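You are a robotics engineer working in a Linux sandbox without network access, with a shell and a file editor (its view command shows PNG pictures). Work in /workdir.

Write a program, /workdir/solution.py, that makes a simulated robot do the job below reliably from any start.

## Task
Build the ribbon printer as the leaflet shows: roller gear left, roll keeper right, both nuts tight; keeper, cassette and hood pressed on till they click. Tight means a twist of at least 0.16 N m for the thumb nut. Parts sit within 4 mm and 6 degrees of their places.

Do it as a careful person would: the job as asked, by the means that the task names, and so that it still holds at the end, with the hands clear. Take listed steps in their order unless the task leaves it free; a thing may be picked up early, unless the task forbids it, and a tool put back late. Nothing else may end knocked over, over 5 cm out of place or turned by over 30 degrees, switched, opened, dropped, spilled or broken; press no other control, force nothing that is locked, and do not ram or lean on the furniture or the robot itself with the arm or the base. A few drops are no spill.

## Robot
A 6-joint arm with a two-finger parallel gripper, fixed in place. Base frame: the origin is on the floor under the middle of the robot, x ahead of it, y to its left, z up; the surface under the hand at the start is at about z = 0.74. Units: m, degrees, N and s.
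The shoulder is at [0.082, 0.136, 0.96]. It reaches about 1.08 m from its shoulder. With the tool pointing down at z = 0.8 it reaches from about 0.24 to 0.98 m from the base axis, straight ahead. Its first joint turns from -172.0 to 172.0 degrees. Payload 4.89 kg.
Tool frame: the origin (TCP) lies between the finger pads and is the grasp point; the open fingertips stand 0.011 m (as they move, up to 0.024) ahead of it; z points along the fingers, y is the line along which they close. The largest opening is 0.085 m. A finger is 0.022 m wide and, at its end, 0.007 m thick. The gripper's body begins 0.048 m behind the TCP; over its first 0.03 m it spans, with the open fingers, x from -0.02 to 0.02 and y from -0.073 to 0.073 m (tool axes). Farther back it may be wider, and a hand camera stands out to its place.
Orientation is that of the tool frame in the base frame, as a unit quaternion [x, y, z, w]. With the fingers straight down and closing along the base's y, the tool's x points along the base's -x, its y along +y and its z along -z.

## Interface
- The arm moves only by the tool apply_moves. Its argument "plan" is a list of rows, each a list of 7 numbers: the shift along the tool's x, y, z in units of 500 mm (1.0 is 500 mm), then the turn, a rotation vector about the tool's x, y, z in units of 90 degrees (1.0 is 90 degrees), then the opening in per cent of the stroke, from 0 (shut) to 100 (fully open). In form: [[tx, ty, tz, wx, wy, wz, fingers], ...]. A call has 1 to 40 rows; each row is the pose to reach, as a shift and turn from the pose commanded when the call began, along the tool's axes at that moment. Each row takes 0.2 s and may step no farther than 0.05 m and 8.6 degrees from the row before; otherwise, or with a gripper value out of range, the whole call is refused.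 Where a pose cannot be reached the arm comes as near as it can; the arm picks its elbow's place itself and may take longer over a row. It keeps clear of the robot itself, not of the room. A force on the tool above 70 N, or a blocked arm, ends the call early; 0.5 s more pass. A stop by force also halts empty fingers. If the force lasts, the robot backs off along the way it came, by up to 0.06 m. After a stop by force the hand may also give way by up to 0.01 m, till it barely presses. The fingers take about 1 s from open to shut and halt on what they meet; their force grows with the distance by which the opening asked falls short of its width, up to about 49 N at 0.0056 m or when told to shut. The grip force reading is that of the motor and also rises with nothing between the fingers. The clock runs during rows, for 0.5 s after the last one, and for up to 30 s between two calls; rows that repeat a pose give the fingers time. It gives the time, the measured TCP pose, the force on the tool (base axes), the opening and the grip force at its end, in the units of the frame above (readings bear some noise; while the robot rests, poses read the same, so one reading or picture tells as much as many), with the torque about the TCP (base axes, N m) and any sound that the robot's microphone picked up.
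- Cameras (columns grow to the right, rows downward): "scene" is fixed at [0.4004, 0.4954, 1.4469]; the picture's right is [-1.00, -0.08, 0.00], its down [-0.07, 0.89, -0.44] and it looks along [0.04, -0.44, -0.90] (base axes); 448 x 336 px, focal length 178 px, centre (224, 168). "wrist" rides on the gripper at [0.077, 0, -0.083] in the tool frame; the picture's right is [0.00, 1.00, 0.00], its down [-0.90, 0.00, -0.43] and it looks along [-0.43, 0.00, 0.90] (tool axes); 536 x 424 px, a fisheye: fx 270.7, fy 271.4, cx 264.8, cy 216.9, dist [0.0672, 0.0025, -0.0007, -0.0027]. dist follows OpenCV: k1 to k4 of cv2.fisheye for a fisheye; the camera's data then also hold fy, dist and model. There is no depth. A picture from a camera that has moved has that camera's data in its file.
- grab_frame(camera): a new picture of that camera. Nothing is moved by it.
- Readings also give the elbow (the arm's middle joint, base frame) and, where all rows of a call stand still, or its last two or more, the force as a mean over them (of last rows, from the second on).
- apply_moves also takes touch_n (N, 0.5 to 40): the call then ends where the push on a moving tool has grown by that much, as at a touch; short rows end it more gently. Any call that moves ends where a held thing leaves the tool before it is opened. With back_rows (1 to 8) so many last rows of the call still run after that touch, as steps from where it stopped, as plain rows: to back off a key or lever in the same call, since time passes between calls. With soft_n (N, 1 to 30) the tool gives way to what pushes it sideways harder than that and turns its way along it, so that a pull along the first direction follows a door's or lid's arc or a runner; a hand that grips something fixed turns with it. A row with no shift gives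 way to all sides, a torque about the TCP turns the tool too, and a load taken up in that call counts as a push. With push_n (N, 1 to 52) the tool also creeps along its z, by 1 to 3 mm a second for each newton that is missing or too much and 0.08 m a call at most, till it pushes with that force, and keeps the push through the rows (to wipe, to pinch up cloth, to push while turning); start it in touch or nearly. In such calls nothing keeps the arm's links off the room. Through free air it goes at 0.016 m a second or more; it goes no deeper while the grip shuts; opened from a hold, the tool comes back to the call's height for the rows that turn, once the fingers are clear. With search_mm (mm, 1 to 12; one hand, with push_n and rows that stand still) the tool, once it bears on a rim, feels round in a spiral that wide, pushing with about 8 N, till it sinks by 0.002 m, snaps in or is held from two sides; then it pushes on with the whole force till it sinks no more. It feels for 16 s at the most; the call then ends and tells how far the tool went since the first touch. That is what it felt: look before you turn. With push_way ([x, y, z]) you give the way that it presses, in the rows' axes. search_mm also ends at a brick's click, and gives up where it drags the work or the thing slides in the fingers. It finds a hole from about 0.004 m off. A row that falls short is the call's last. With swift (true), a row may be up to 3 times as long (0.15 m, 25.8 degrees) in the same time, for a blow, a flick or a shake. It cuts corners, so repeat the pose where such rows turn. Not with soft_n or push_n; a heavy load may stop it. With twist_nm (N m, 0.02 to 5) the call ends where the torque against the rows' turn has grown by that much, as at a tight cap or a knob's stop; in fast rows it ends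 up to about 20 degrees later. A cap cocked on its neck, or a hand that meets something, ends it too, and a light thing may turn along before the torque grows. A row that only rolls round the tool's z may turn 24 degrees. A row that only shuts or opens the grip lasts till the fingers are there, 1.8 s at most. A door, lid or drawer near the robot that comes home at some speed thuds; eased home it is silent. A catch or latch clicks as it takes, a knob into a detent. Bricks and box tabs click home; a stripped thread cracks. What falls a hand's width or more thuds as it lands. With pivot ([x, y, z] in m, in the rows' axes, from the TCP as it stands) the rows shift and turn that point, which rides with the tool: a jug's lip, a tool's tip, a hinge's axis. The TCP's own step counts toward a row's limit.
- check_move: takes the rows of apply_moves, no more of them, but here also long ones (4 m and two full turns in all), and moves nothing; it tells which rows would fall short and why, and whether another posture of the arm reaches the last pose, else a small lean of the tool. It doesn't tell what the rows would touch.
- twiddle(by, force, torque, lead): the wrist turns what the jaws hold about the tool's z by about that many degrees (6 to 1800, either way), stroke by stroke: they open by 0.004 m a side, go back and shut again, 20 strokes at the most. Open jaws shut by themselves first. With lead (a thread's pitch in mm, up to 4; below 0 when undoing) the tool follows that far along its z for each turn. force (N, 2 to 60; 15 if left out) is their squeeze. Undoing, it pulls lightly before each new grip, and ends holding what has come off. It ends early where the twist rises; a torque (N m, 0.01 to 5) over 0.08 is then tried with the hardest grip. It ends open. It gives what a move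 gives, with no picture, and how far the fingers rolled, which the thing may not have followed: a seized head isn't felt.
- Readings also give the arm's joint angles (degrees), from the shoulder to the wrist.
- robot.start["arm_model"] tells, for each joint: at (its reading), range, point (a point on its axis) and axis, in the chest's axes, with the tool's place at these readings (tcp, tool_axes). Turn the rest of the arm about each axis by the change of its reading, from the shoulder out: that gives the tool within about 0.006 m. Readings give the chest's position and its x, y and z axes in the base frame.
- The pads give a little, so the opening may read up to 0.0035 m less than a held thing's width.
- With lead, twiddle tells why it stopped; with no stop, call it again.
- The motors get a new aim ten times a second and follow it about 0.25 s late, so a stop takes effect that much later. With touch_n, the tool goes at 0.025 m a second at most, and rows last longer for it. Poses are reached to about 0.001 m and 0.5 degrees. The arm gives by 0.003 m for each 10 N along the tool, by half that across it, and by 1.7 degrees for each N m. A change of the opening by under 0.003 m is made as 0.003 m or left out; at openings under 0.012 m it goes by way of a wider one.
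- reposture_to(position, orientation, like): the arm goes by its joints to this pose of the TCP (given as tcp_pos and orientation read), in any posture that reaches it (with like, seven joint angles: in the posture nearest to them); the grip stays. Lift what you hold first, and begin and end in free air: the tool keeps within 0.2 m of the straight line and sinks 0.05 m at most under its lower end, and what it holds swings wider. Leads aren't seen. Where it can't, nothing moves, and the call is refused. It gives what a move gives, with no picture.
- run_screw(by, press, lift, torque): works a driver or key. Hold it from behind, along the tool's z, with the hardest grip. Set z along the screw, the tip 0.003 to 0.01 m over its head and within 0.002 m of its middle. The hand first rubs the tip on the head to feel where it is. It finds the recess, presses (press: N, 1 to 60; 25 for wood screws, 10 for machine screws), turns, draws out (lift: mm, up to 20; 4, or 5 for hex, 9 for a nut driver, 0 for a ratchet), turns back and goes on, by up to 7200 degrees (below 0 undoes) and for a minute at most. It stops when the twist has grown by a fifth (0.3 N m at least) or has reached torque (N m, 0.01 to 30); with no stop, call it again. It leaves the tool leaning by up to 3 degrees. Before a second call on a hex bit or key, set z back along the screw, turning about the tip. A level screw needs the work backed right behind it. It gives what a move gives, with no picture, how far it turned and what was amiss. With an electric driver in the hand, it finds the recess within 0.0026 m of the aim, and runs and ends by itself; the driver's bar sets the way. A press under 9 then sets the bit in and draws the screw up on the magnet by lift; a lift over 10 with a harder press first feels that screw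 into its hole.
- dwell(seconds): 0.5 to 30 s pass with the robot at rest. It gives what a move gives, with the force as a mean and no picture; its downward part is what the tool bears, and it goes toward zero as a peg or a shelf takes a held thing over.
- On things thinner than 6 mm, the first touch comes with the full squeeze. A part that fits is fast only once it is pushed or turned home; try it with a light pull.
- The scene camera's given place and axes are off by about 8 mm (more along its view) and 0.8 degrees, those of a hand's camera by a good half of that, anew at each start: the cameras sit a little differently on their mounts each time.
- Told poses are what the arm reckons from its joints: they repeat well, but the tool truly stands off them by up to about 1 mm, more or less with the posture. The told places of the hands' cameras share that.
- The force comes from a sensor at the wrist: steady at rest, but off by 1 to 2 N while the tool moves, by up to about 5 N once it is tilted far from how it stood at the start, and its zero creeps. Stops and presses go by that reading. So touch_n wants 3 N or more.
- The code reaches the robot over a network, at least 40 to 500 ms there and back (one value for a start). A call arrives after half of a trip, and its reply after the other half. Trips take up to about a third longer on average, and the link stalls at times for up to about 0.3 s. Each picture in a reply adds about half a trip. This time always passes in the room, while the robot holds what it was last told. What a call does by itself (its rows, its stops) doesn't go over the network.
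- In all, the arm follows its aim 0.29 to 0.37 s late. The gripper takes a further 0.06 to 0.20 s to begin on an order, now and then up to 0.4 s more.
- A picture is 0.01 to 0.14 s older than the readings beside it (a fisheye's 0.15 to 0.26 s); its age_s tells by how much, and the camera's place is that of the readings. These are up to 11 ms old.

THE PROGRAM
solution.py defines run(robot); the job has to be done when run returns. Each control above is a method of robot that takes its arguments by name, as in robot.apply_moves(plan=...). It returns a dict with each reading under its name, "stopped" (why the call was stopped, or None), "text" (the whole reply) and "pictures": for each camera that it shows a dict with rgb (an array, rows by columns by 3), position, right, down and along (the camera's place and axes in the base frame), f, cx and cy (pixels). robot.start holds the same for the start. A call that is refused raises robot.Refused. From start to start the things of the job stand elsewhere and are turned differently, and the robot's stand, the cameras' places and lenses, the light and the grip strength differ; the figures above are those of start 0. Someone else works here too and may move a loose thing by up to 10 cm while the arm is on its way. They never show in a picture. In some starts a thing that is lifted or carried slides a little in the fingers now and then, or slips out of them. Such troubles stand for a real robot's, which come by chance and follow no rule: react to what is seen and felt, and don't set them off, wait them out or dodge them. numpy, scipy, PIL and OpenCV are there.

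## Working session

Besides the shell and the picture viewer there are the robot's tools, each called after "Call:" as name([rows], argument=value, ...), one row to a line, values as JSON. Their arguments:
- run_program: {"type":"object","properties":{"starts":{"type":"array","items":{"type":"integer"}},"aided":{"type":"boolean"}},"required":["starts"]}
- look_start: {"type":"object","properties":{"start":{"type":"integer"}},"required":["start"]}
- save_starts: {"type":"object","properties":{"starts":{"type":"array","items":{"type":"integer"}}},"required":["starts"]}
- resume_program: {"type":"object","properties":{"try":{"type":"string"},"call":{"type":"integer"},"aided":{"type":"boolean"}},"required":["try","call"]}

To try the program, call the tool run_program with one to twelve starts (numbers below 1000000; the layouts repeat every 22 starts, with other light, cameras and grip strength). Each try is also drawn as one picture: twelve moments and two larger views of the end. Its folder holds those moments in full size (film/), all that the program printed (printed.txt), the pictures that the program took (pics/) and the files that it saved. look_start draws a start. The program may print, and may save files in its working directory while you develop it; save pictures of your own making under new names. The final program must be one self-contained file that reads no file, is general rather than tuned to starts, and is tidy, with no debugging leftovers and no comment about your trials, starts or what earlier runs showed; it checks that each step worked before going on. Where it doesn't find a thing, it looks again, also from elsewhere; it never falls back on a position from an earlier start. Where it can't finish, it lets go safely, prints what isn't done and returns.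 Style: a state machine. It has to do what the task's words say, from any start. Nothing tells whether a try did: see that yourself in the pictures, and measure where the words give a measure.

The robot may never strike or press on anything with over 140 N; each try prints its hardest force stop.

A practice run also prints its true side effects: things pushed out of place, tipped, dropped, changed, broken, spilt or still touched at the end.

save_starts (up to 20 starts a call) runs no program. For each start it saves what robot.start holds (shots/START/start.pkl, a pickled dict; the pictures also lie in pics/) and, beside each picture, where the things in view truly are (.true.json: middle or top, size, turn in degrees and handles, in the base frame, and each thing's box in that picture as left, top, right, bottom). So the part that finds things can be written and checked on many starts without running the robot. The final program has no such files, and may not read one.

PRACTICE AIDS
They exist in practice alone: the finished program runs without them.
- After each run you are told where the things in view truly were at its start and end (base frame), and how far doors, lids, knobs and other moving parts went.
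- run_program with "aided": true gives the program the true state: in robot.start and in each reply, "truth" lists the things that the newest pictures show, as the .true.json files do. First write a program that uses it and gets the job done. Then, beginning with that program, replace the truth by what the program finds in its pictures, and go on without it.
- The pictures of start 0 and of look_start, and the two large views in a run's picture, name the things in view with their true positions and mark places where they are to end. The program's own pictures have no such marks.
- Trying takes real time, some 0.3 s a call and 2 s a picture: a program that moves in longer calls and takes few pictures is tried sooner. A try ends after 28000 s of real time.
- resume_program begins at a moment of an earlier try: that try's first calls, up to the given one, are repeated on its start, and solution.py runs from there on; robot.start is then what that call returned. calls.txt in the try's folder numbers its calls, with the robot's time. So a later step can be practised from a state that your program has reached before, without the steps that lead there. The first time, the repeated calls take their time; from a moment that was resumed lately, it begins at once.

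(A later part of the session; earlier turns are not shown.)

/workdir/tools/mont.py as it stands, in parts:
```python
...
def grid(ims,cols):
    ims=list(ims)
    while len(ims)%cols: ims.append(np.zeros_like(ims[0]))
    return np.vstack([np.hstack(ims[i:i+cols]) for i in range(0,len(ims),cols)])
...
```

```bash
cd /workdir && cat dev/x_arm.py dev/ex5.py && cat tools/dims.py tools/geo.py tools/ba.py tools/mont.py
```

```text
import pickle
CAMP=np.array([0.077,0,-0.083]); CAMR=np.column_stack([[0,1,0],unit([-0.9027,0,-0.4301]),unit([-0.4301,0,0.9027])])
def view_pose(target,side,lean,dist):
    """camera on the given side of the target, looking at it `lean` degrees off the vertical"""
    al=-UP*math.cos(math.radians(lean))-heading(side)*math.sin(math.radians(lean))
    eye=np.array(target)-al*dist
    right=heading(side-90); Rc=np.column_stack([right,np.cross(al,right),al]); R=Rc@CAMR.T
    return pose(R,eye-R@CAMP)
class XArm:
    def __init__(s,robot,st=None):
        s.r=robot; s.k=Kinematics(st or robot.start); s.take(robot.start); s.grip=min(100,s.o['gripper_width']/0.085*100); s.shots=[]
    def take(s,o):
        s.o=o; s.T=pose(Rotation.from_quat(o['orientation']).as_matrix(),o['tcp_pos']); s.q=np.array(o['joint angles'])[s.k.used]; return o
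    def send(s,poses,grip=None,**kw):
        for i in range(0,len(poses),40):
            Ti=inverse(s.T); rows=[]
            for T in poses[i:i+40]:
                D=Ti@T; rows.append([float(v) for v in (*(D[:3,3]/0.5),*(np.degrees(rotvec_of(D[:3,:3]))/90),s.grip)])
            o=s.take(s.r.apply_moves(plan=rows,**kw))
            if o['stopped']: break
        return o
    def line(s,T,step=0.04,ang=7.5,hold=0,**kw):
        d=T[:3,3]-s.T[:3,3]; w=rotvec_of(s.T[:3,:3].T@T[:3,:3])
        n=int(max(1,np.ceil(np.linalg.norm(d)/step),np.ceil(np.degrees(np.linalg.norm(w))/ang)))
        return s.send([pose(s.T[:3,:3]@rotation(w*k/n),s.T[:3,3]+d*k/n) for k in range(1,n+1)]+[T]*hold,**kw)
    def travel(s,T):
        q1=s.k.joints(T); q0=s.q
        if q1 is None: print('unreachable'); return None
        n=int(max(1,np.ceil(np.linalg.norm(T[:3,3]-s.T[:3,3])/0.04)))
        while True:
            P=[pose(s.k.links(q0+(q1-q0)*k/n)[0][:3,:3],s.T[:3,3]+(T[:3,3]-s.T[:3,3])*k/n) for k in range(1,n)]+[T]
            if max(np.degrees(np.linalg.norm(rotvec_of(a[:3,:3].T@b[:3,:3]))) for a,b in zip([s.T]+P,P))<7.8: break
            n+=1
        for i in range(0,len(P),20): o=s.send(P[i:i+20])
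        return o
    def hop(s,T,z):
        if s.T[2,3]<z-1e-3: s.line(shifted(s.T,UP*(z-s.T[2,3])))
        if T[2,3]<z-1e-3:
            s.travel(shifted(T,UP*(z-T[2,3]))); return s.line(T)
        return s.travel(T)
    def set_grip(s,w,**kw):
        s.grip=float(np.clip(w/0.085*100,0,100))
        return s.take(s.r.apply_moves(plan=[[0,0,0,0,0,0,s.grip]],**kw))
    def shot(s,name,cam='wrist'):
        o=s.r.grab_frame(camera=cam)
        s.shots.append(dict(name=name,pic=o['pictures'][cam],truth=o.get('truth'),T=s.T,w=s.o['gripper_width'],q=s.q,keys=list(o.keys())))
        return o['pictures'][cam]
    def save(s):
        pickle.dump(s.shots,open('shots.pkl','wb'))
    def say(s,tag=''):
        o=s.o; print(tag,'t',o['t'],np.round(s.T[:3,3]*1000,1),'F',o['ft_force'],'M',o['wrist_torque'],'w',o['gripper_width'],o['gripper_force'],o['stopped'],o.get('sound'))
def run(robot):
    a=XArm(robot); tr={}
    def see(ts):
        for t in ts: tr[(t['name'],tuple(t['centre'][:2])) if t['name']=='thumb nut' else (t['name'],)]=t
    see(robot.start['truth']); base=a.k.base*[1,1,0]
    bs=[bearing(np.array(t['centre'])-base) for t in tr.values()]; b0=bearing(a.T[:3,3]-base)
    ks=[k for k in range(-6,7) if min(bs)-14<b0+22*k<max(bs)+14]
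    ks.sort(key=lambda k:k*(1 if abs(ks[0])<abs(ks[-1]) else -1))
    for k in ks:
        b=b0+22*k; a.travel(pose(tool_down(b+180),base+heading(b)*0.60+UP*1.07)); a.line(a.T,hold=2); a.shot('survey'); see(a.shots[-1]['truth'])
    want=('printer body','platen roller','print head','ribbon cassette','roll hood','thumb nut','roll keeper','blank label roll','roll spindle','spindle block')
    ts=sorted([t for t in tr.values() if t['name'] in want],key=lambda t:bearing(np.array(t['centre'])-base)*(1 if abs(ks[0])>abs(ks[-1]) and ks[0]>ks[-1] else -1))
    for t in ts:
        c=np.array(t['centre']); b=bearing(c-base); r=min(np.linalg.norm((c-base)[:2])-0.01,0.86)
        for side in ((b+180,b+90,b-90) if t['name']=='printer body' else (b+180,b+100) if t['name']=='roll spindle' else (b+180,)):
            a.travel(pose(tool_down(side),base+heading(b)*r+UP*0.875)); a.send([a.T]*2); a.shot(t['name'])
    a.shots.append(dict(name='truth',things=list(tr.values())))
    a.save()
exec(open('tools/geo.py').read())
def body(d):
    P=[box('shell',(-d['W'],d['W']),(-d['L'],d['L']),(2,d['floor'])),
       box('shell',(-d['W'],d['W']),(d['Li'],d['L']),(2,d['wall'])),box('shell',(-d['W'],d['W']),(-d['Li'],-d['L']),(2,d['front']))]
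    for s in (-1,1):
        fx=(s*d['fx0'],s*d['fx1']); rx=(s*d['rx0'],s*d['rx1'])
        P+=[box('shell',(s*d['Wi'],s*d['W']),(-d['L'],d['L']),(2,d['wall'])),
            box('dark',(s*d['fx0'],s*d['sx1']),(d['fy0'],d['fy1']),(d['floor'],d['ftop'])),box('dark',fx,(d['fy1'],d['fy2']),(d['floor'],d['fslot'])),box('dark',fx,(d['fy2'],d['fy3']),(d['floor'],d['ftop2'])),
            box('dark',rx,(d['ry0'],d['ry1']),(d['floor'],d['rtop'])),box('dark',rx,(d['ry1'],d['ry2']),(d['floor'],d['rslot'])),box('dark',rx,(d['ry2'],d['ry3']),(d['floor'],d['rtop'])),
            rod('steel',d['sr'],(d['ftop'],d['stop']),s*d['sx'],d['sy']),rod('dark',d['pr'],(d['floor'],d['ptop']),s*d['px'],d['py0']),rod('dark',d['pr'],(d['floor'],d['ptop']),s*d['px'],d['py1']),
            box('dark',(s*d['cxi'],s*d['cxo']),(d['cy']-d['cyo'],d['cy']+d['cyo']),(d['floor'],d['ctop'])),box('dark',(-d['cxo'],d['cxo']),(d['cy']+s*d['cyi'],d['cy']+s*d['cyo']),(d['floor'],d['ctop']))]
    return Solid(*P)
DB=dict(W=60,L=105,Wi=56,Li=101,floor=6,wall=45,front=38,fx0=42,fx1=53,sx1=53,fy0=-100,fy1=-74.5,fy2=-67.5,fy3=-58,ftop=45,ftop2=45,fslot=28.5,rx0=42,rx1=53,ry0=31,ry1=41,ry2=52,ry3=62,rtop=58,rslot=39,sr=3,stop=67,sx=48,sy=-90,pr=2.5,ptop=49,px=53.5,py0=-3,py1=98,cxi=28.5,cxo=32.5,cy=-25,cyi=16.5,cyo=20.5,ctop=15)
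g=S[5]['pic']['rgb'].astype(float); FM=((g[...,0]-g[...,2])<8); FM[:235]=0
l,_=ndimage.label(ndimage.binary_opening(FM,iterations=1)); FM=cv2.dilate((l==l[300,265-12]).astype(np.uint8)|(l==l[300,265+12]),np.ones((11,11),np.uint8))>0; FM[340:]=1
def owner(sol,P):
    d=np.abs(P[:,None]-sol.middle); gap=d-sol.half
    sc=np.abs(np.sort(gap,2)[:,:,1:]).sum(2)
    rg=np.abs(np.hypot(d[...,0],d[...,1])-sol.half[:,0])+np.maximum(gap[...,2],0)
    k=np.where(sol.round,rg,sc).argmin(1); return k,(P-sol.middle[k])/sol.half[k]
def match(s,X,T,sol,R,step=1.5*MM,mask=None):
    eye=apply(inverse(T),(told(s['pic'])@X)[:3,3]); P,t,a,b=sol.edges(eye,step)
    uv=proj(s,X,apply(T,P)); tt=proj(s,X,apply(T,P+t*1e-4))-uv; tt/=np.linalg.norm(tt,axis=1,keepdims=True); n=np.column_stack([-tt[:,1],tt[:,0]])
    ok=(uv[:,0]>8)&(uv[:,0]<527)&(uv[:,1]>8)&(uv[:,1]<415); ok[ok]=~(FM if mask is None else mask)[uv[ok,1].astype(int),uv[ok,0].astype(int)]
    P,uv,n,tt=P[ok],uv[ok],n[ok],tt[ok]
    if not len(P): return P,uv,n,np.zeros(0)
    o=np.arange(-R-1,R+1.01,0.25); im=cv2.GaussianBlur(s['pic']['rgb'].astype(np.float32),(0,0),0.6); pr=0
    for k in (-1,0,1):
        G=(uv[:,None]+n[:,None]*o[:,None]+k*tt[:,None]).astype(np.float32); pr=pr+cv2.remap(im,G[...,0],G[...,1],cv2.INTER_CUBIC)/3
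    dv=pr[:,4:]-pr[:,:-4]; L=dv.mean(2,keepdims=True); st=np.sqrt(L[...,0]**2+2*((dv-L)**2).sum(2)); o=o[2:-2]
    pk=(st[:,1:-1]>st[:,:-2])&(st[:,1:-1]>=st[:,2:]); w=st[:,1:-1]*pk*np.exp(-0.5*(o[1:-1]/(R*0.6))**2); j=w.argmax(1)+1; i=np.arange(len(j))
    y0,y1,y2=st[i,j-1],st[i,j],st[i,j+1]; off=o[j]+0.25*np.clip(0.5*(y0-y2)/(y0-2*y1+y2-1e-9),-.5,.5)
    wt=np.clip((y1-3)/10,0,1)*(w.max(1)>0)
    return P,uv+n*off[:,None],n,wt
def fitdims(ids,model,d,Tf,p0,X,free,fitX=False,Rs=(6,4,3,2,2),perview=0,prior=2.0,intr=False,step=1.5*MM):
    d=dict(d); p=np.array(p0,float); keys=list(free); dx=np.zeros(6); pv=np.zeros((len(ids),3)); d0=dict(d); di=np.zeros(3)
    def unpack(x):
        dd=dict(d); dd.update(zip(keys,x[:len(keys)])); x=x[len(keys):]; pp=x[:len(p)]; x=x[len(p):]; XX=X; v=pv*0; ii=di*0
        if fitX: XX=X@pose(rotation(np.radians(x[:3])),x[3:6]*MM); x=x[6:]
        if perview: v=x[:pv.size].reshape(-1,3); x=x[pv.size:]
        if intr: ii=x
        return dd,pp,XX,v,ii
    def SS(i,ii):
        q=dict(S[i]['pic']); q['f']+=ii[0]; q['fy']+=ii[0]; q['cx']+=ii[1]; q['cy']+=ii[2]; return dict(pic=q)
    x=np.r_[[d[k] for k in keys],p,dx if fitX else [],pv.ravel() if perview else [],di if intr else []]
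    for R in Rs:
        dd,pp,XX,v,ii=unpack(x); sol=model(dd); Ms=[]
        for m,i in enumerate(ids):
            P,tg,n,w=match(SS(i,ii),XX,shifted(Tf(pp),v[m]*MM),sol,R,step); Ms.append((*owner(sol,P),tg,n,w))
        def res(x):
            dd,pp,XX,v,ii=unpack(x); sol=model(dd); T=Tf(pp); out=[]
            for m,(i,(k,loc,tg,n,w)) in enumerate(zip(ids,Ms)):
                r=((proj(SS(i,ii),XX,apply(shifted(T,v[m]*MM),sol.middle[k]+loc*sol.half[k]))-tg)*n).sum(1); c=R/5
                out.append(np.sqrt(w)*np.sign(r)*c*np.sqrt(np.log1p((r/c)**2)))
            return np.concatenate(out+[np.array([(dd[k]-d0[k])/prior*0.3 for k in keys]),v.ravel()/max(perview,1e-3)*2])
        o=optimize.least_squares(res,x,diff_step=None,max_nfev=12,method='lm' if 0 else 'trf'); x=o.x
    dd,pp,XX,v,ii=unpack(x)
    print({k:round(float(dd[k]),2) for k in keys},np.round(pp,2),'rms',np.sqrt(np.mean(o.fun**2)).round(3))
    if fitX: print('X',np.degrees(rotvec_of(XX[:3,:3])).round(3),(XX[:3,3]*1000).round(2),ii.round(2))
    if perview: print(v.round(2).T)
    return dd,pp,XX,v
def overlay(i,X,T,sol,c=(265,217),h=(130,110),k=3):
    s=S[i]; eye=apply(inverse(T),(told(s['pic'])@X)[:3,3]); P,t,a,b=sol.edges(eye,1.5*MM); uv=proj(s,X,apply(T,P))
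    im=cv2.resize(s['pic']['rgb'][c[1]-h[1]:c[1]+h[1],c[0]-h[0]:c[0]+h[0],::-1],None,fx=k,fy=k,interpolation=cv2.INTER_CUBIC); im=(255*(im/255.)**0.7).astype(np.uint8)
    for u in (uv-[c[0]-h[0],c[1]-h[1]]+0.5)*k-0.5: cv2.circle(im,(int(u[0]*16),int(u[1]*16)),12,(0,0,255),-1,cv2.LINE_AA,4)
    return lab(im,i)
flat=lambda p: flat_pose([p[0]*MM,p[1]*MM,0.74+(p[3]*MM if len(p)>3 else 0)],p[2])
ZX=np.array([[0,0,1],[1,0,0],[0,1,0.]])
def roller(d): return Solid(rod('red',d['r'],(d['r0'],d['r1'])),rod('white',d['gr'],(d['g0'],d['g1'])),rod('steel',d['sr'],(-52,52)))
def head(d): return Solid(box('steel',(-d['x'],d['x']),(-d['y'],d['y']),(d['z0'],d['z1'])),box('green',(-d['gx'],d['gx']),(d['g0'],d['g1']),(d['z1']-.05,d['z1']+.05)),*[spot('hole',d['hr'],d['z1'],s*d['hx'],d['hy']) for s in(-1,1)])
def cass(d): return Solid(box('blue',(-d['x'],d['x']),(-d['y'],d['y']),(0,d['z'])),*[spot('dark',d['hr'],d['z'],s*d['hx']) for s in(-1,1)],*[spot('white',d['wr'],d['z'],s*d['hx'],proud=.1) for s in(-1,1)])
def hood(d): return Solid(box('glass',(-d['x'],d['x']),(-d['y'],d['y']),(0,d['z'])),box('dark',(-d['hx'],d['hx']),(d['hy0'],d['hy1']),(d['z'],d['hz'])))
def nut(d): return Solid(rod('brass',d['r'],(d['z0'],d['z'])),rod('brass',d['cr'],(0,d['z0'])),spot('hole',d['hr'],d['z']))
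def keeper(d): return Solid(rod('teal',d['r'],(0,d['z0'])),rod('teal',d['cr'],(d['z0'],d['z'])),spot('hole',d['hr'],d['z']))
def roll(d): return Solid(rod('white',d['r'],(0,d['z'])),spot('hole',d['hr'],d['z']))
def spindle(d): return Solid(rod('dark',d['sr'],(0,d['z0'])),rod('dark',d['fr'],(d['z0'],d['z1'])),rod('dark',d['cr'],(d['z1'],d['z2'])),rod('dark',d['pr'],(d['z2'],d['z3'])))
def block(d): return Solid(box('wood',(-d['x'],d['x']),(-d['x'],d['x']),(0,d['z'])),spot('hole',d['hr'],d['z']))
import pickle,sys,json
sys.path.insert(0,'tools')
exec(open('dev/a_head.py').read()+open('dev/c_solid.py').read())
from mont import *
from ba import told,projc,rays
S=pickle.load(open('runs/006_start1/shots.pkl','rb'))
X0=pose(rotation(np.radians([-0.08,-0.1,0.03])),[0.0006,0.0029,0.0072])
def proj(s,X,P):
    p=s['pic']; return projc(apply(inverse(told(p)@X),P),p['f'],p['fy'],p['cx'],p['cy'],p['dist'])
def ortho(s,X,T,xr,yr,k=5,grid_=10):
    """picture laid onto the xy plane of frame T; mm ranges"""
    xs=np.arange(xr[0],xr[1],1/k); ys=np.arange(yr[1],yr[0],-1/k); G=np.stack([*np.meshgrid(xs,ys),np.zeros((len(ys),len(xs)))],-1)*MM
    uv=proj(s,X,apply(T,G)).astype(np.float32); im=cv2.remap(s['pic']['rgb'][...,::-1].copy(),uv[...,0],uv[...,1],cv2.INTER_CUBIC)
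    im=(255*(im/255.)**0.6).astype(np.uint8)
    for x in range(-200,200,grid_):
        if xr[0]<=x<xr[1]: cv2.putText(im,str(x),(int((x-xr[0])*k)-8,12),0,0.35,(0,255,255),1)
        if yr[0]<x<=yr[1]: cv2.putText(im,str(x),(0,int((yr[1]-x)*k)+4),0,0.35,(0,255,255),1)
        for y in range(-200,200,grid_): cv2.circle(im,(int((x-xr[0])*k),int((yr[1]-y)*k)),1,(0,0,255),-1)
    return im
import pickle,sys
exec(open('dev/a_head.py').read())
from scipy.sparse import lil_matrix
def told(p): 
    return pose(Rotation.from_matrix(np.array([p['right'],p['down'],p['along']]).T).as_matrix(),p['position'])
def projc(q,f,fy,cx,cy,k):
    r=np.hypot(q[...,0],q[...,1])+1e-12; th=np.arctan2(r,q[...,2]); td=th*(1+k[0]*th**2+k[1]*th**4+k[2]*th**6+k[3]*th**8)
    return np.stack([cx+f*td*q[...,0]/r,cy+fy*td*q[...,1]/r],-1)
def rays(p,uv):
    x=(uv[:,0]-p['cx'])/p['f']; y=(uv[:,1]-p['cy'])/p['fy']; td=np.hypot(x,y)+1e-12; th=td.copy(); k=p['dist']
    for _ in range(10): th=td/(1+k[0]*th**2+k[1]*th**4+k[2]*th**6+k[3]*th**8)
    return np.column_stack([np.sin(th)*x/td,np.sin(th)*y/td,np.cos(th)])
if __name__=='__main__':
    S=pickle.load(open(sys.argv[1],'rb'))
    for s in S[:6]:
        D=inverse(s['T'])@told(s['pic']); print(np.round(D[:3,3]*1000,2),np.round(np.degrees(rotvec_of(D[:3,:3])),2),s['pic']['age_s'])
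    sift=cv2.SIFT_create(contrastThreshold=0.015,enable_precise_upscale=True); F=[]
    for s in S:
        g=cv2.cvtColor(s['pic']['rgb'],cv2.COLOR_RGB2GRAY); m=np.full(g.shape,255,np.uint8); m[250:,:185]=0; m[250:,345:]=0; m[385:]=0
        kp,de=sift.detectAndCompute(g,m); uv=np.array([k.pt for k in kp]); F.append((uv,de,rays(s['pic'],uv)))
    bf=cv2.BFMatcher(); M=[]
    TT=[told(s['pic']) for s in S]
    for i in range(len(S)):
        for j in range(i):
            for a,b in bf.knnMatch(F[i][1],F[j][1],k=2):
                if a.distance<0.7*b.distance: M.append((i,j,*F[i][0][a.queryIdx],*F[j][0][a.trainIdx]))
    M=np.array(M); I=M[:,0].astype(int); J=M[:,1].astype(int); TT=np.array(TT); p0=S[0]['pic']
    def res(x,full=False):
        X=pose(rotation(x[:3]),x[3:6]); T=TT@X; p=dict(p0)
        if len(x)>6: p['f']=p0['f']+x[6]; p['fy']=p0['fy']+x[6]; p['cx']=p0['cx']+x[7]; p['cy']=p0['cy']+x[8]
        if len(x)>9:
            T=np.array([shifted(T[i],x[9+3*i:12+3*i]) for i in range(len(T))])
        a=np.einsum('nij,nj->ni',T[I,:3,:3],rays(p,M[:,2:4])); b=np.einsum('nij,nj->ni',T[J,:3,:3],rays(p,M[:,4:6])); d=T[J,:3,3]-T[I,:3,3]
        n=np.cross(a,b); nn=np.linalg.norm(n,axis=1); gap=(d*n).sum(1)/nn
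        ta=(np.cross(d,b)*n).sum(1)/nn**2; tb=(np.cross(d,a)*n).sum(1)/nn**2
        r=gap/np.hypot(ta,tb)*270
        if full: return r,ta,tb,nn,T[I,:3,3]+a*ta[:,None]
        return np.r_[r,x[9:]/0.0005*0.5]
    r,ta,tb,nn,P=res(np.zeros(6),True); ok=(ta>0.05)&(tb>0.05)&(nn>0.1)&(abs(r)<12)&(ta<0.8); M=M[ok]; I=I[ok]; J=J[ok]; print(len(M))
    x=np.zeros(6)
    for n in (6,9,9+3*len(S)):
        x=np.r_[x,np.zeros(n-len(x))]
        for sc in (2,0.5): x=optimize.least_squares(res,x,loss='cauchy',f_scale=sc,x_scale='jac').x
        r,ta,tb,nn,P=res(x,True)
        print(np.round(np.degrees(x[:3]),3),np.round(x[3:6]*1000,2),np.round(x[6:9],2),'med',np.median(abs(r)))
        print(np.histogram(P[abs(r)<0.5,2],np.arange(0.734,0.76,0.001))[0])
    print(np.round(x[9:].reshape(-1,3)*1000,1).T)
import pickle,cv2,numpy as np,sys
def grid(ims,cols):
    ims=list(ims)
    while len(ims)%cols: ims.append(np.zeros_like(ims[0]))
    return np.vstack([np.hstack(ims[i:i+cols]) for i in range(0,len(ims),cols)])
def lab(im,t):
    im=np.ascontiguousarray(im); cv2.putText(im,str(t),(4,18),0,0.6,(0,255,255),2); return im
```

```bash
cd /workdir && python - <<'E'
s=open('dev/ex5.py').read()
s=s.replace("    ks.sort(key=lambda k:k*(1 if abs(ks[0])<abs(ks[-1]) else -1))\n","    if abs(ks[0])>abs(ks[-1]): ks.reverse()\n")
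s=s.replace("(1 if abs(ks[0])>abs(ks[-1]) and ks[0]>ks[-1] else -1)","(1 if ks[0]>ks[-1] else -1)")
open('dev/ex5.py','w').write(s)
E
rm -rf runs/008_*; cat dev/a_head.py dev/b_kin.py dev/x_arm.py dev/ex5.py > solution.py; python -c "import ast;ast.parse(open('solution.py').read())"; cat tools/list.py; python - <<'E'
import json
d=json.load(open('/workdir/shots/0/pics/'+[f for f in __import__('os').listdir('/workdir/shots/0/pics') if 'scene' in f and 'true' in f][0]))
print(json.dumps(d)[:3000])
E
```

```text
import json,glob,pickle,sys
for s in range(22):
    try: d=pickle.load(open(f'shots/{s}/start.pkl','rb'))
    except: continue
    th={}
    for c in ('scene','wrist'):
        for t in json.load(open(f'shots/{s}/pics/000_{c}.true.json'))['things']:
            th[(t['name'],tuple(t['centre']))]=t
    print('start',s,'tcp',d['tcp_pos'],'scenecam',d['pictures']['scene']['position'],d['pictures']['scene']['f'], 'sh',d['arm_model']['point'][1], d['chest position'])
    for k in sorted(th):
        t=th[k]; print('   %-16s'%t['name'],t['centre'],t['size'],t['yaw'],t['tilt'])
{"time_s": 0.0, "things": [{"name": "printer body", "centre": [0.805, 0.257, 0.774], "size": [0.12, 0.21, 0.068], "yaw": -47.0, "tilt": 0, "foot_top_z": [0.74, 0.808], "box": [101, 158, 164, 211]}, {"name": "roll spindle", "centre": [0.592, 0.354, 0.76], "size": [0.058, 0.058, 0.104], "yaw": 136.0, "tilt": 107, "foot_top_z": [0.707, 0.812], "box": [167, 204, 192, 221]}, {"name": "blank label roll", "centre": [0.684, 0.552, 0.764], "size": [0.054, 0.054, 0.049], "yaw": -153.0, "tilt": 0, "foot_top_z": [0.74, 0.789], "box": [130, 258, 152, 277]}, {"name": "platen roller", "centre": [0.594, 0.274, 0.759], "size": [0.104, 0.019, 0.019], "yaw": -69.0, "tilt": 9, "foot_top_z": [0.748, 0.77], "box": [179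, 180, 187, 204]}, {"name": "print head", "centre": [0.66, 0.14, 0.745], "size": [0.112, 0.036, 0.011], "yaw": -100.0, "tilt": 0, "foot_top_z": [0.74, 0.751], "box": [166, 152, 183, 175]}, {"name": "roll keeper", "centre": [0.56, 0.495, 0.747], "size": [0.058, 0.058, 0.014], "yaw": -99.0, "tilt": 0, "foot_top_z": [0.74, 0.754], "box": [174, 243, 190, 261]}, {"name": "ribbon cassette", "centre": [0.687, 0.316, 0.756], "size": [0.056, 0.032, 0.032], "yaw": 73.0, "tilt": 0, "foot_top_z": [0.74, 0.772], "box": [150, 191, 166, 208]}, {"name": "roll hood", "centre": [0.981, 0.115, 0.764], "size": [0.12, 0.109, 0.049], "yaw": -87.0, "tilt": 0, "foot_top_z": [0.74, 0.789], "box": [89, 139, 123, 166]}, {"name": "thumb nut", "centre": [0.822, 0.053, 0.747], "size": [0.023, 0.023, 0.015], "yaw": -63.0, "tilt": 0, "foot_top_z": [0.74, 0.755]}, {"name": "thumb nut", "centre": [0.719, -0.046, 0.747], "size": [0.023, 0.023, 0.015], "yaw": -93.0, "tilt": 0, "foot_top_z": [0.74, 0.755]}, {"name": "roller rest", "centre": [0.595, 0.274, 0.751], "size": [0.108, 0.04, 0.022], "yaw": -69.0, "tilt": 0, "foot_top_z": [0.74, 0.762], "box": [177, 180, 191, 206]}]}
```

Call:
run_program(starts=[0], aided=true)

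```text
start 0: the program ran to its end; ended at 62 s after 52 calls; force stops 0; side effects: none; picture: runs/009_start0/film.png
truly, at the start (base frame, m): printer body middle [0.805, 0.257, 0.774], turned -47.0 degrees; roll spindle middle [0.592, 0.354, 0.76], turned 136.0 degrees; blank label roll middle [0.684, 0.552, 0.764], turned -153.0 degrees; platen roller middle [0.594, 0.274, 0.759], turned -69.0 degrees; print head middle [0.66, 0.14, 0.745], turned -100.0 degrees; roll keeper middle [0.56, 0.495, 0.747], turned -99.0 degrees; ribbon cassette middle [0.687, 0.316, 0.756], turned 73.0 degrees; roll hood middle [0.981, 0.115, 0.764], turned -87.0 degrees; thumb nut middle [0.822, 0.053, 0.747], turned -63.0 degrees; thumb nut middle [0.719, -0.046, 0.747], turned -93.0 degrees; roller rest middle [0.595, 0.274, 0.751], turned -69.0 degrees
truly, at the end (base frame, m): printer body middle [0.805, 0.257, 0.774], turned -47.0 degrees; roll spindle middle [0.592, 0.354, 0.76], turned 136.0 degrees; blank label roll middle [0.684, 0.552, 0.764], turned -153.0 degrees; platen roller middle [0.594, 0.274, 0.759], turned -69.0 degrees; print head middle [0.66, 0.14, 0.745], turned -100.0 degrees; roll keeper middle [0.56, 0.495, 0.747], turned -99.0 degrees; ribbon cassette middle [0.687, 0.316, 0.756], turned 73.0 degrees; roll hood middle [0.981, 0.115, 0.764], turned -87.0 degrees; thumb nut middle [0.822, 0.053, 0.747], turned -63.0 degrees; thumb nut middle [0.719, -0.046, 0.747], turned -93.0 degrees; roller rest middle [0.595, 0.274, 0.751], turned -69.0 degrees; receipt wad middle [1.034, -0.154, 0.746], turned -47.0 degrees; receipt wad middle [1.094, -0.094, 0.746], turned -46.0 degrees
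```

Call:
run_program(starts=[2,3,5,7,8,9,13,14,15,18], aided=true)

```text
start 2: the program ran to its end; ended at 71 s after 52 calls; force stops 0; side effects: none; picture: runs/010_start2/film.png
truly, at the start (base frame, m): printer body middle [0.508, 0.478, 0.774], turned 9.0 degrees; roll spindle middle [0.549, 0.667, 0.792], turned 107.0 degrees; blank label roll middle [0.2, 0.67, 0.764], turned -54.0 degrees; platen roller middle [0.32, 0.489, 0.759], turned -29.0 degrees; print head middle [0.843, 0.664, 0.745], turned -61.0 degrees; roll keeper middle [0.2, 0.509, 0.747], turned 90.0 degrees; ribbon cassette middle [0.648, 0.332, 0.756], turned -100.0 degrees; roll hood middle [0.676, 0.628, 0.764], turned -78.0 degrees; thumb nut middle [0.722, 0.396, 0.747], turned 55.0 degrees; thumb nut middle [0.852, 0.527, 0.747], turned -91.0 degrees; roller rest middle [0.32, 0.489, 0.751], turned -29.0 degrees; spindle block middle [0.37, 0.66, 0.754], turned 0.0 degrees
truly, at the end (base frame, m): printer body middle [0.508, 0.478, 0.774], turned 9.0 degrees; roll spindle middle [0.549, 0.667, 0.792], turned 107.0 degrees; blank label roll middle [0.2, 0.67, 0.764], turned -54.0 degrees; platen roller middle [0.32, 0.489, 0.759], turned -29.0 degrees; print head middle [0.843, 0.664, 0.745], turned -61.0 degrees; roll keeper middle [0.2, 0.509, 0.747], turned 90.0 degrees; ribbon cassette middle [0.648, 0.332, 0.756], turned -100.0 degrees; roll hood middle [0.676, 0.628, 0.764], turned -78.0 degrees; thumb nut middle [0.722, 0.396, 0.747], turned 55.0 degrees; thumb nut middle [0.852, 0.527, 0.747], turned -91.0 degrees; roller rest middle [0.32, 0.489, 0.751], turned -29.0 degrees; receipt wad middle [0.99, 0.472, 0.746], turned -2.0 degrees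; receipt wad middle [0.99, 0.557, 0.746], turned -1.0 degrees; spindle block middle [0.37, 0.66, 0.754], turned 0.0 degrees

start 3: the program ran to its end; ended at 91 s after 55 calls; force stops 0; side effects: none; picture: runs/010_start3/film.png
truly, at the start (base frame, m): printer body middle [0.629, -0.074, 0.774], turned 84.0 degrees; roll spindle middle [0.878, 0.073, 0.77], turned -82.0 degrees; blank label roll middle [0.892, 0.223, 0.764], turned -178.0 degrees; platen roller middle [0.638, 0.078, 0.759], turned -111.0 degrees; print head middle [0.484, -0.234, 0.745], turned -132.0 degrees; roll keeper middle [0.685, 0.25, 0.747], turned 107.0 degrees; ribbon cassette middle [0.823, -0.405, 0.756], turned 166.0 degrees; roll hood middle [0.803, -0.224, 0.764], turned -89.0 degrees; thumb nut middle [0.651, -0.225, 0.747], turned 56.0 degrees; thumb nut middle [0.821, -0.324, 0.747], turned 161.0 degrees; roller rest middle [0.638, 0.077, 0.751], turned -111.0 degrees; spindle block middle [0.76, 0.092, 0.754], turned -85.0 degrees; receipt wad middle [0.622, -0.54, 0.746], turned -92.0 degrees
truly, at the end (base frame, m): printer body middle [0.629, -0.074, 0.774], turned 84.0 degrees; roll spindle middle [0.878, 0.073, 0.77], turned -82.0 degrees; blank label roll middle [0.892, 0.223, 0.764], turned -178.0 degrees; platen roller middle [0.638, 0.078, 0.759], turned -111.0 degrees; print head middle [0.484, -0.234, 0.745], turned -132.0 degrees; roll keeper middle [0.685, 0.25, 0.747], turned 107.0 degrees; ribbon cassette middle [0.823, -0.405, 0.756], turned 166.0 degrees; roll hood middle [0.803, -0.224, 0.764], turned -89.0 degrees; thumb nut middle [0.651, -0.225, 0.747], turned 56.0 degrees; receipt wad middle [0.622, -0.54, 0.746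], turned -92.0 degrees; roller rest middle [0.638, 0.077, 0.751], turned -111.0 degrees; receipt wad middle [0.707, -0.54, 0.746], turned -91.0 degrees; spindle block middle [0.76, 0.092, 0.754], turned -85.0 degrees

start 5: the program ran to its end; ended at 66 s after 52 calls; force stops 0; side effects: none; picture: runs/010_start5/film.png
truly, at the start (base frame, m): printer body middle [0.824, -0.012, 0.774], turned -37.0 degrees; roll spindle middle [0.813, 0.246, 0.776], turned 79.0 degrees; blank label roll middle [0.731, 0.28, 0.764], turned -34.0 degrees; platen roller middle [0.632, 0.067, 0.759], turned -38.0 degrees; print head middle [0.588, -0.007, 0.745], turned 162.0 degrees; roll keeper middle [0.587, 0.217, 0.747], turned -140.0 degrees; ribbon cassette middle [1.066, -0.227, 0.756], turned -91.0 degrees; roll hood middle [0.961, -0.104, 0.764], turned -48.0 degrees; thumb nut middle [0.877, -0.257, 0.747], turned -63.0 degrees; thumb nut middle [0.663, -0.314, 0.747], turned 120.0 degrees
truly, at the end (base frame, m): printer body middle [0.824, -0.012, 0.774], turned -37.0 degrees; roll spindle middle [0.813, 0.246, 0.776], turned 79.0 degrees; blank label roll middle [0.731, 0.28, 0.764], turned -34.0 degrees; platen roller middle [0.632, 0.067, 0.759], turned -38.0 degrees; print head middle [0.588, -0.007, 0.745], turned 162.0 degrees; roll keeper middle [0.587, 0.217, 0.747], turned -140.0 degrees; ribbon cassette middle [1.066, -0.227, 0.756], turned -91.0 degrees; roll hood middle [0.961, -0.104, 0.764], turned -48.0 degrees; thumb nut middle [0.663, -0.314, 0.747], turned 120.0 degrees; roller rest middle [0.632, 0.067, 0.751], turned -38.0 degrees; receipt wad middle [1.069, -0.402, 0.746], turned -47.0 degrees

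start 7: the program ran to its end; ended at 66 s after 55 calls; force stops 0; side effects: none; picture: runs/010_start7/film.png
truly, at the start (base frame, m): printer body middle [0.529, 0.648, 0.774], turned -176.0 degrees; roll spindle middle [0.572, 0.437, 0.792], turned 126.0 degrees; blank label roll middle [0.259, 0.587, 0.764], turned 106.0 degrees; platen roller middle [0.356, 0.457, 0.759], turned -23.0 degrees; print head middle [0.666, 0.275, 0.745], turned -26.0 degrees; roll keeper middle [0.183, 0.493, 0.747], turned -7.0 degrees; ribbon cassette middle [0.843, 0.579, 0.756], turned 9.0 degrees; roll hood middle [0.738, 0.679, 0.764], turned 1.0 degrees; thumb nut middle [0.66, 0.446, 0.747], turned -14.0 degrees; thumb nut middle [0.802, 0.485, 0.747], turned -63.0 degrees; roller rest middle [0.356, 0.458, 0.751], turned -23.0 degrees
truly, at the end (base frame, m): printer body middle [0.529, 0.648, 0.774], turned -176.0 degrees; roll spindle middle [0.572, 0.437, 0.792], turned 126.0 degrees; blank label roll middle [0.259, 0.587, 0.764], turned 106.0 degrees; platen roller middle [0.356, 0.457, 0.759], turned -23.0 degrees; print head middle [0.666, 0.275, 0.745], turned -26.0 degrees; roll keeper middle [0.183, 0.493, 0.747], turned -7.0 degrees; ribbon cassette middle [0.843, 0.579, 0.756], turned 9.0 degrees; roll hood middle [0.738, 0.679, 0.764], turned 1.0 degrees; thumb nut middle [0.66, 0.446, 0.747], turned -14.0 degrees; thumb nut middle [0.802, 0.485, 0.747], turned -63.0 degrees; roller rest middle [0.356, 0.458, 0.751], turned -23.0 degrees; receipt wad middle [0.99, 0.472, 0.746], turned -2.0 degrees

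start 8: the program ran to its end; ended at 80 s after 55 calls; force stops 0; side effects: none; picture: runs/010_start8/film.png
truly, at the start (base frame, m): printer body middle [0.647, 0.383, 0.774], turned 81.0 degrees; roll spindle middle [0.621, 0.655, 0.777], turned -16.0 degrees; blank label roll middle [0.374, 0.59, 0.764], turned -103.0 degrees; platen roller middle [0.428, 0.487, 0.759], turned 6.0 degrees; print head middle [0.895, 0.535, 0.745], turned 96.0 degrees; roll keeper middle [0.369, 0.373, 0.747], turned -7.0 degrees; ribbon cassette middle [0.916, 0.253, 0.756], turned 6.0 degrees; roll hood middle [0.751, 0.547, 0.764], turned -82.0 degrees; thumb nut middle [0.886, 0.42, 0.747], turned 83.0 degrees; roller rest middle [0.428, 0.487, 0.751], turned 6.0 degrees; spindle block middle [0.588, 0.549, 0.754], turned 3.0 degrees
truly, at the end (base frame, m): printer body middle [0.647, 0.383, 0.774], turned 81.0 degrees; roll spindle middle [0.621, 0.655, 0.777], turned -16.0 degrees; blank label roll middle [0.374, 0.59, 0.764], turned -103.0 degrees; platen roller middle [0.428, 0.487, 0.759], turned 6.0 degrees; print head middle [0.895, 0.535, 0.745], turned 96.0 degrees; roll keeper middle [0.369, 0.373, 0.747], turned -7.0 degrees; ribbon cassette middle [0.916, 0.253, 0.756], turned 6.0 degrees; roll hood middle [0.751, 0.547, 0.764], turned -82.0 degrees; thumb nut middle [0.886, 0.42, 0.747], turned 83.0 degrees; roller rest middle [0.428, 0.487, 0.751], turned 6.0 degrees; spindle block middle [0.588, 0.549, 0.754], turned 3.0 degrees; leaflet middle [0.63, 0.773, 0.873], turned 0.0 degrees

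start 9: the program ran to its end; ended at 70 s after 55 calls; force stops 0; side effects: none; picture: runs/010_start9/film.png
truly, at the start (base frame, m): printer body middle [0.771, -0.306, 0.774], turned -95.0 degrees; roll spindle middle [0.715, -0.187, 0.792], turned 8.0 degrees; blank label roll middle [0.837, 0.004, 0.764], turned -86.0 degrees; platen roller middle [0.627, -0.092, 0.759], turned -100.0 degrees; print head middle [0.549, -0.244, 0.745], turned -124.0 degrees; roll keeper middle [0.68, 0.046, 0.747], turned -13.0 degrees; ribbon cassette middle [0.587, -0.499, 0.756], turned 154.0 degrees; roll hood middle [0.825, -0.474, 0.764], turned -77.0 degrees; thumb nut middle [0.589, -0.34, 0.747], turned 176.0 degrees; thumb nut middle [0.429, -0.475, 0.747], turned 25.0 degrees; roller rest middle [0.627, -0.092, 0.751], turned -100.0 degrees
truly, at the end (base frame, m): printer body middle [0.771, -0.306, 0.774], turned -95.0 degrees; roll spindle middle [0.715, -0.187, 0.792], turned 8.0 degrees; blank label roll middle [0.837, 0.004, 0.764], turned -86.0 degrees; platen roller middle [0.627, -0.092, 0.759], turned -100.0 degrees; print head middle [0.549, -0.244, 0.745], turned -124.0 degrees; roll keeper middle [0.68, 0.046, 0.747], turned -13.0 degrees; ribbon cassette middle [0.587, -0.499, 0.756], turned 154.0 degrees; roll hood middle [0.825, -0.474, 0.764], turned -77.0 degrees; thumb nut middle [0.589, -0.34, 0.747], turned 176.0 degrees; thumb nut middle [0.429, -0.475, 0.747], turned 25.0 degrees; roller rest middle [0.627, -0.092, 0.751], turned -100.0 degrees; spindle block middle [0.81, -0.12, 0.754], turned -90.0 degrees; leaflet middle [1.014, -0.227, 0.873], turned -88.0 degrees

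start 13: the program ran to its end; ended at 66 s after 52 calls; force stops 0; side effects: none; picture: runs/010_start13/film.png
truly, at the start (base frame, m): printer body middle [0.646, 0.561, 0.774], turned -99.0 degrees; roll spindle middle [0.523, 0.602, 0.779], turned 115.0 degrees; blank label roll middle [0.303, 0.602, 0.764], turned 125.0 degrees; platen roller middle [0.417, 0.402, 0.759], turned 22.0 degrees; print head middle [0.68, 0.382, 0.745], turned -94.0 degrees; roll keeper middle [0.284, 0.442, 0.747], turned 77.0 degrees; ribbon cassette middle [0.838, 0.476, 0.756], turned 81.0 degrees; roll hood middle [0.864, 0.601, 0.764], turned 176.0 degrees; thumb nut middle [0.79, 0.251, 0.747], turned -52.0 degrees; thumb nut middle [0.832, 0.309, 0.747], turned 156.0 degrees; roller rest middle [0.417, 0.402, 0.751], turned 22.0 degrees; spindle block middle [0.427, 0.563, 0.754], turned 12.0 degrees; leaflet middle [0.517, 0.798, 0.873], turned 6.0 degrees
truly, at the end (base frame, m): printer body middle [0.646, 0.561, 0.774], turned -99.0 degrees; roll spindle middle [0.523, 0.602, 0.779], turned 115.0 degrees; blank label roll middle [0.303, 0.602, 0.764], turned 125.0 degrees; platen roller middle [0.417, 0.402, 0.759], turned 22.0 degrees; print head middle [0.68, 0.382, 0.745], turned -94.0 degrees; roll keeper middle [0.284, 0.442, 0.747], turned 77.0 degrees; ribbon cassette middle [0.838, 0.476, 0.756], turned 81.0 degrees; roll hood middle [0.864, 0.601, 0.764], turned 176.0 degrees; thumb nut middle [0.79, 0.251, 0.747], turned -52.0 degrees; thumb nut middle [0.832, 0.309, 0.747], turned 156.0 degrees; receipt wad middle [1.04, 0.422, 0.746], turned -2.0 degrees; receipt wad middle [1.04, 0.507, 0.746], turned -1.0 degrees;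 roller rest middle [0.417, 0.402, 0.751], turned 22.0 degrees; receipt wad middle [1.04, 0.592, 0.746], turned 2.0 degrees

start 14: the program ran to its end; ended at 92 s after 55 calls; force stops 0; side effects: none; picture: runs/010_start14/film.png
truly, at the start (base frame, m): printer body middle [0.319, -0.683, 0.774], turned 45.0 degrees; roll spindle middle [0.622, -0.483, 0.792], turned -2.0 degrees; blank label roll middle [0.665, -0.601, 0.764], turned 91.0 degrees; platen roller middle [0.399, -0.507, 0.759], turned -130.0 degrees; print head middle [0.222, -0.869, 0.745], turned -42.0 degrees; roll keeper middle [0.45, -0.566, 0.747], turned 52.0 degrees; ribbon cassette middle [0.217, -0.534, 0.756], turned -120.0 degrees; roll hood middle [0.135, -0.95, 0.764], turned -109.0 degrees; thumb nut middle [0.121, -0.722, 0.747], turned -26.0 degrees; thumb nut middle [-0.006, -0.702, 0.747], turned 53.0 degrees; roller rest middle [0.4, -0.507, 0.751], turned -130.0 degrees
truly, at the end (base frame, m): printer body middle [0.319, -0.683, 0.774], turned 45.0 degrees; roll spindle middle [0.622, -0.483, 0.792], turned -2.0 degrees; blank label roll middle [0.665, -0.601, 0.764], turned 91.0 degrees; platen roller middle [0.399, -0.507, 0.759], turned -130.0 degrees; print head middle [0.222, -0.869, 0.745], turned -42.0 degrees; roll keeper middle [0.45, -0.566, 0.747], turned 52.0 degrees; ribbon cassette middle [0.217, -0.534, 0.756], turned -120.0 degrees; roll hood middle [0.135, -0.95, 0.764], turned -109.0 degrees; thumb nut middle [0.121, -0.722, 0.747], turned -26.0 degrees; thumb nut middle [-0.006, -0.702, 0.747], turned 53.0 degrees; receipt wad middle [-0.083, -0.963, 0.746], turned -137.0 degrees; receipt wad middle [-0.023, -1.023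, 0.746], turned -136.0 degrees; receipt wad middle [0.037, -1.083, 0.746], turned -133.0 degrees; post nut middle [-0.205, -1.068, 0.748], turned -135.0 degrees

start 15: the program ran to its end; ended at 57 s after 52 calls; force stops 0; side effects: none; picture: runs/010_start15/film.png
truly, at the start (base frame, m): printer body middle [0.557, 0.508, 0.774], turned 5.0 degrees; roll spindle middle [0.284, 0.715, 0.792], turned 41.0 degrees; blank label roll middle [0.331, 0.584, 0.764], turned -96.0 degrees; platen roller middle [0.408, 0.39, 0.759], turned 12.0 degrees; print head middle [0.59, 0.303, 0.745], turned -55.0 degrees; roll keeper middle [0.309, 0.491, 0.747], turned -142.0 degrees; ribbon cassette middle [0.89, 0.626, 0.756], turned 84.0 degrees; roll hood middle [0.714, 0.421, 0.764], turned 88.0 degrees; thumb nut middle [0.694, 0.527, 0.747], turned 97.0 degrees; roller rest middle [0.408, 0.39, 0.751], turned 12.0 degrees
truly, at the end (base frame, m): printer body middle [0.557, 0.508, 0.774], turned 5.0 degrees; roll spindle middle [0.284, 0.715, 0.792], turned 41.0 degrees; blank label roll middle [0.331, 0.584, 0.764], turned -96.0 degrees; platen roller middle [0.408, 0.39, 0.759], turned 12.0 degrees; print head middle [0.59, 0.303, 0.745], turned -55.0 degrees; roll keeper middle [0.309, 0.491, 0.747], turned -142.0 degrees; ribbon cassette middle [0.89, 0.626, 0.756], turned 84.0 degrees; roll hood middle [0.714, 0.421, 0.764], turned 88.0 degrees; thumb nut middle [0.694, 0.527, 0.747], turned 97.0 degrees; thumb nut middle [0.842, 0.393, 0.747], turned 89.0 degrees; receipt wad middle [1.04, 0.422, 0.746], turned -2.0 degrees; receipt wad middle [1.04, 0.507, 0.746], turned -1.0 degrees; receipt wad middle [1.04, 0.592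, 0.746], turned 2.0 degrees; rubber band carton middle [0.91, 0.732, 0.753], turned -3.0 degrees; receipt wad middle [1.04, 0.677, 0.746], turned 1.0 degrees; post nut middle [1.2, 0.41, 0.748], turned 0.0 degrees

start 18: the program ran to its end; ended at 77 s after 52 calls; force stops 0; side effects: none; picture: runs/010_start18/film.png
truly, at the start (base frame, m): printer body middle [0.65, 0.254, 0.774], turned -157.0 degrees; roll spindle middle [0.447, 0.489, 0.796], turned 9.0 degrees; blank label roll middle [0.338, 0.606, 0.764], turned 157.0 degrees; platen roller middle [0.452, 0.3, 0.759], turned 20.0 degrees; print head middle [0.579, 0.464, 0.745], turned 135.0 degrees; roll keeper middle [0.31, 0.426, 0.747], turned -92.0 degrees; ribbon cassette middle [0.927, 0.427, 0.756], turned 36.0 degrees; roll hood middle [0.8, 0.488, 0.764], turned -155.0 degrees; thumb nut middle [0.827, 0.336, 0.747], turned 56.0 degrees; spindle block middle [0.447, 0.489, 0.754], turned 9.0 degrees; roller rest middle [0.452, 0.3, 0.751], turned 20.0 degrees; leaflet middle [0.634, 0.719, 0.873], turned -1.0 degrees
truly, at the end (base frame, m): printer body middle [0.65, 0.254, 0.774], turned -157.0 degrees; roll spindle middle [0.447, 0.489, 0.796], turned 9.0 degrees; blank label roll middle [0.338, 0.606, 0.764], turned 157.0 degrees; platen roller middle [0.452, 0.3, 0.759], turned 20.0 degrees; print head middle [0.579, 0.464, 0.745], turned 135.0 degrees; roll keeper middle [0.31, 0.426, 0.747], turned -92.0 degrees; ribbon cassette middle [0.927, 0.427, 0.756], turned 36.0 degrees; roll hood middle [0.8, 0.488, 0.764], turned -155.0 degrees; thumb nut middle [0.827, 0.336, 0.747], turned 56.0 degrees; thumb nut middle [0.836, 0.144, 0.747], turned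 -176.0 degrees; receipt wad middle [1.09, 0.322, 0.746], turned -2.0 degrees; receipt wad middle [1.09, 0.407, 0.746], turned -1.0 degrees; roller rest middle [0.452, 0.3, 0.751], turned 20.0 degrees
```

```bash
cd /workdir && cat > tools/data.py <<'E'
import pickle,glob,re
def load(s):
    f=sorted(glob.glob(f'/workdir/runs/0[01][09]_start{s}/shots.pkl'))[-1]
    S=pickle.load(open(f,'rb')); return S[:-1],S[-1]['things']
STARTS=[0,2,3,5,7,8,9,13,14,15,18]
E
python - <<'E'
import sys; sys.path.insert(0,'tools')
from data import *; from mont import *
ims=[]
for s in STARTS:
    S,th=load(s); print(s,[x['name'][:6] for x in S].count('survey'),len(S), sorted(set(t['name'] for t in th)) if s in (14,) else '')
for s in (0,3,7):
    S,th=load(s); sv=[x for x in S if x['name']=='survey']
    ims+= [lab(x['pic']['rgb'][...,::-1],s) for x in sv[:4]]
    while len(ims)%4: ims.append(ims[0]*0)
cv2.imwrite('out/a.png',grid(ims,4))
E
```

```text
0 3 17 
2 3 17 
3 4 18 
5 3 17 
7 4 18 
8 4 18 
9 4 18 
13 3 17 
14 4 18 ['blank label roll', 'platen roller', 'print head', 'printer body', 'ribbon cassette', 'roll hood', 'roll keeper', 'roll spindle', 'roller rest', 'spindle block', 'thumb nut']
15 3 17 
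18 3 17 
```

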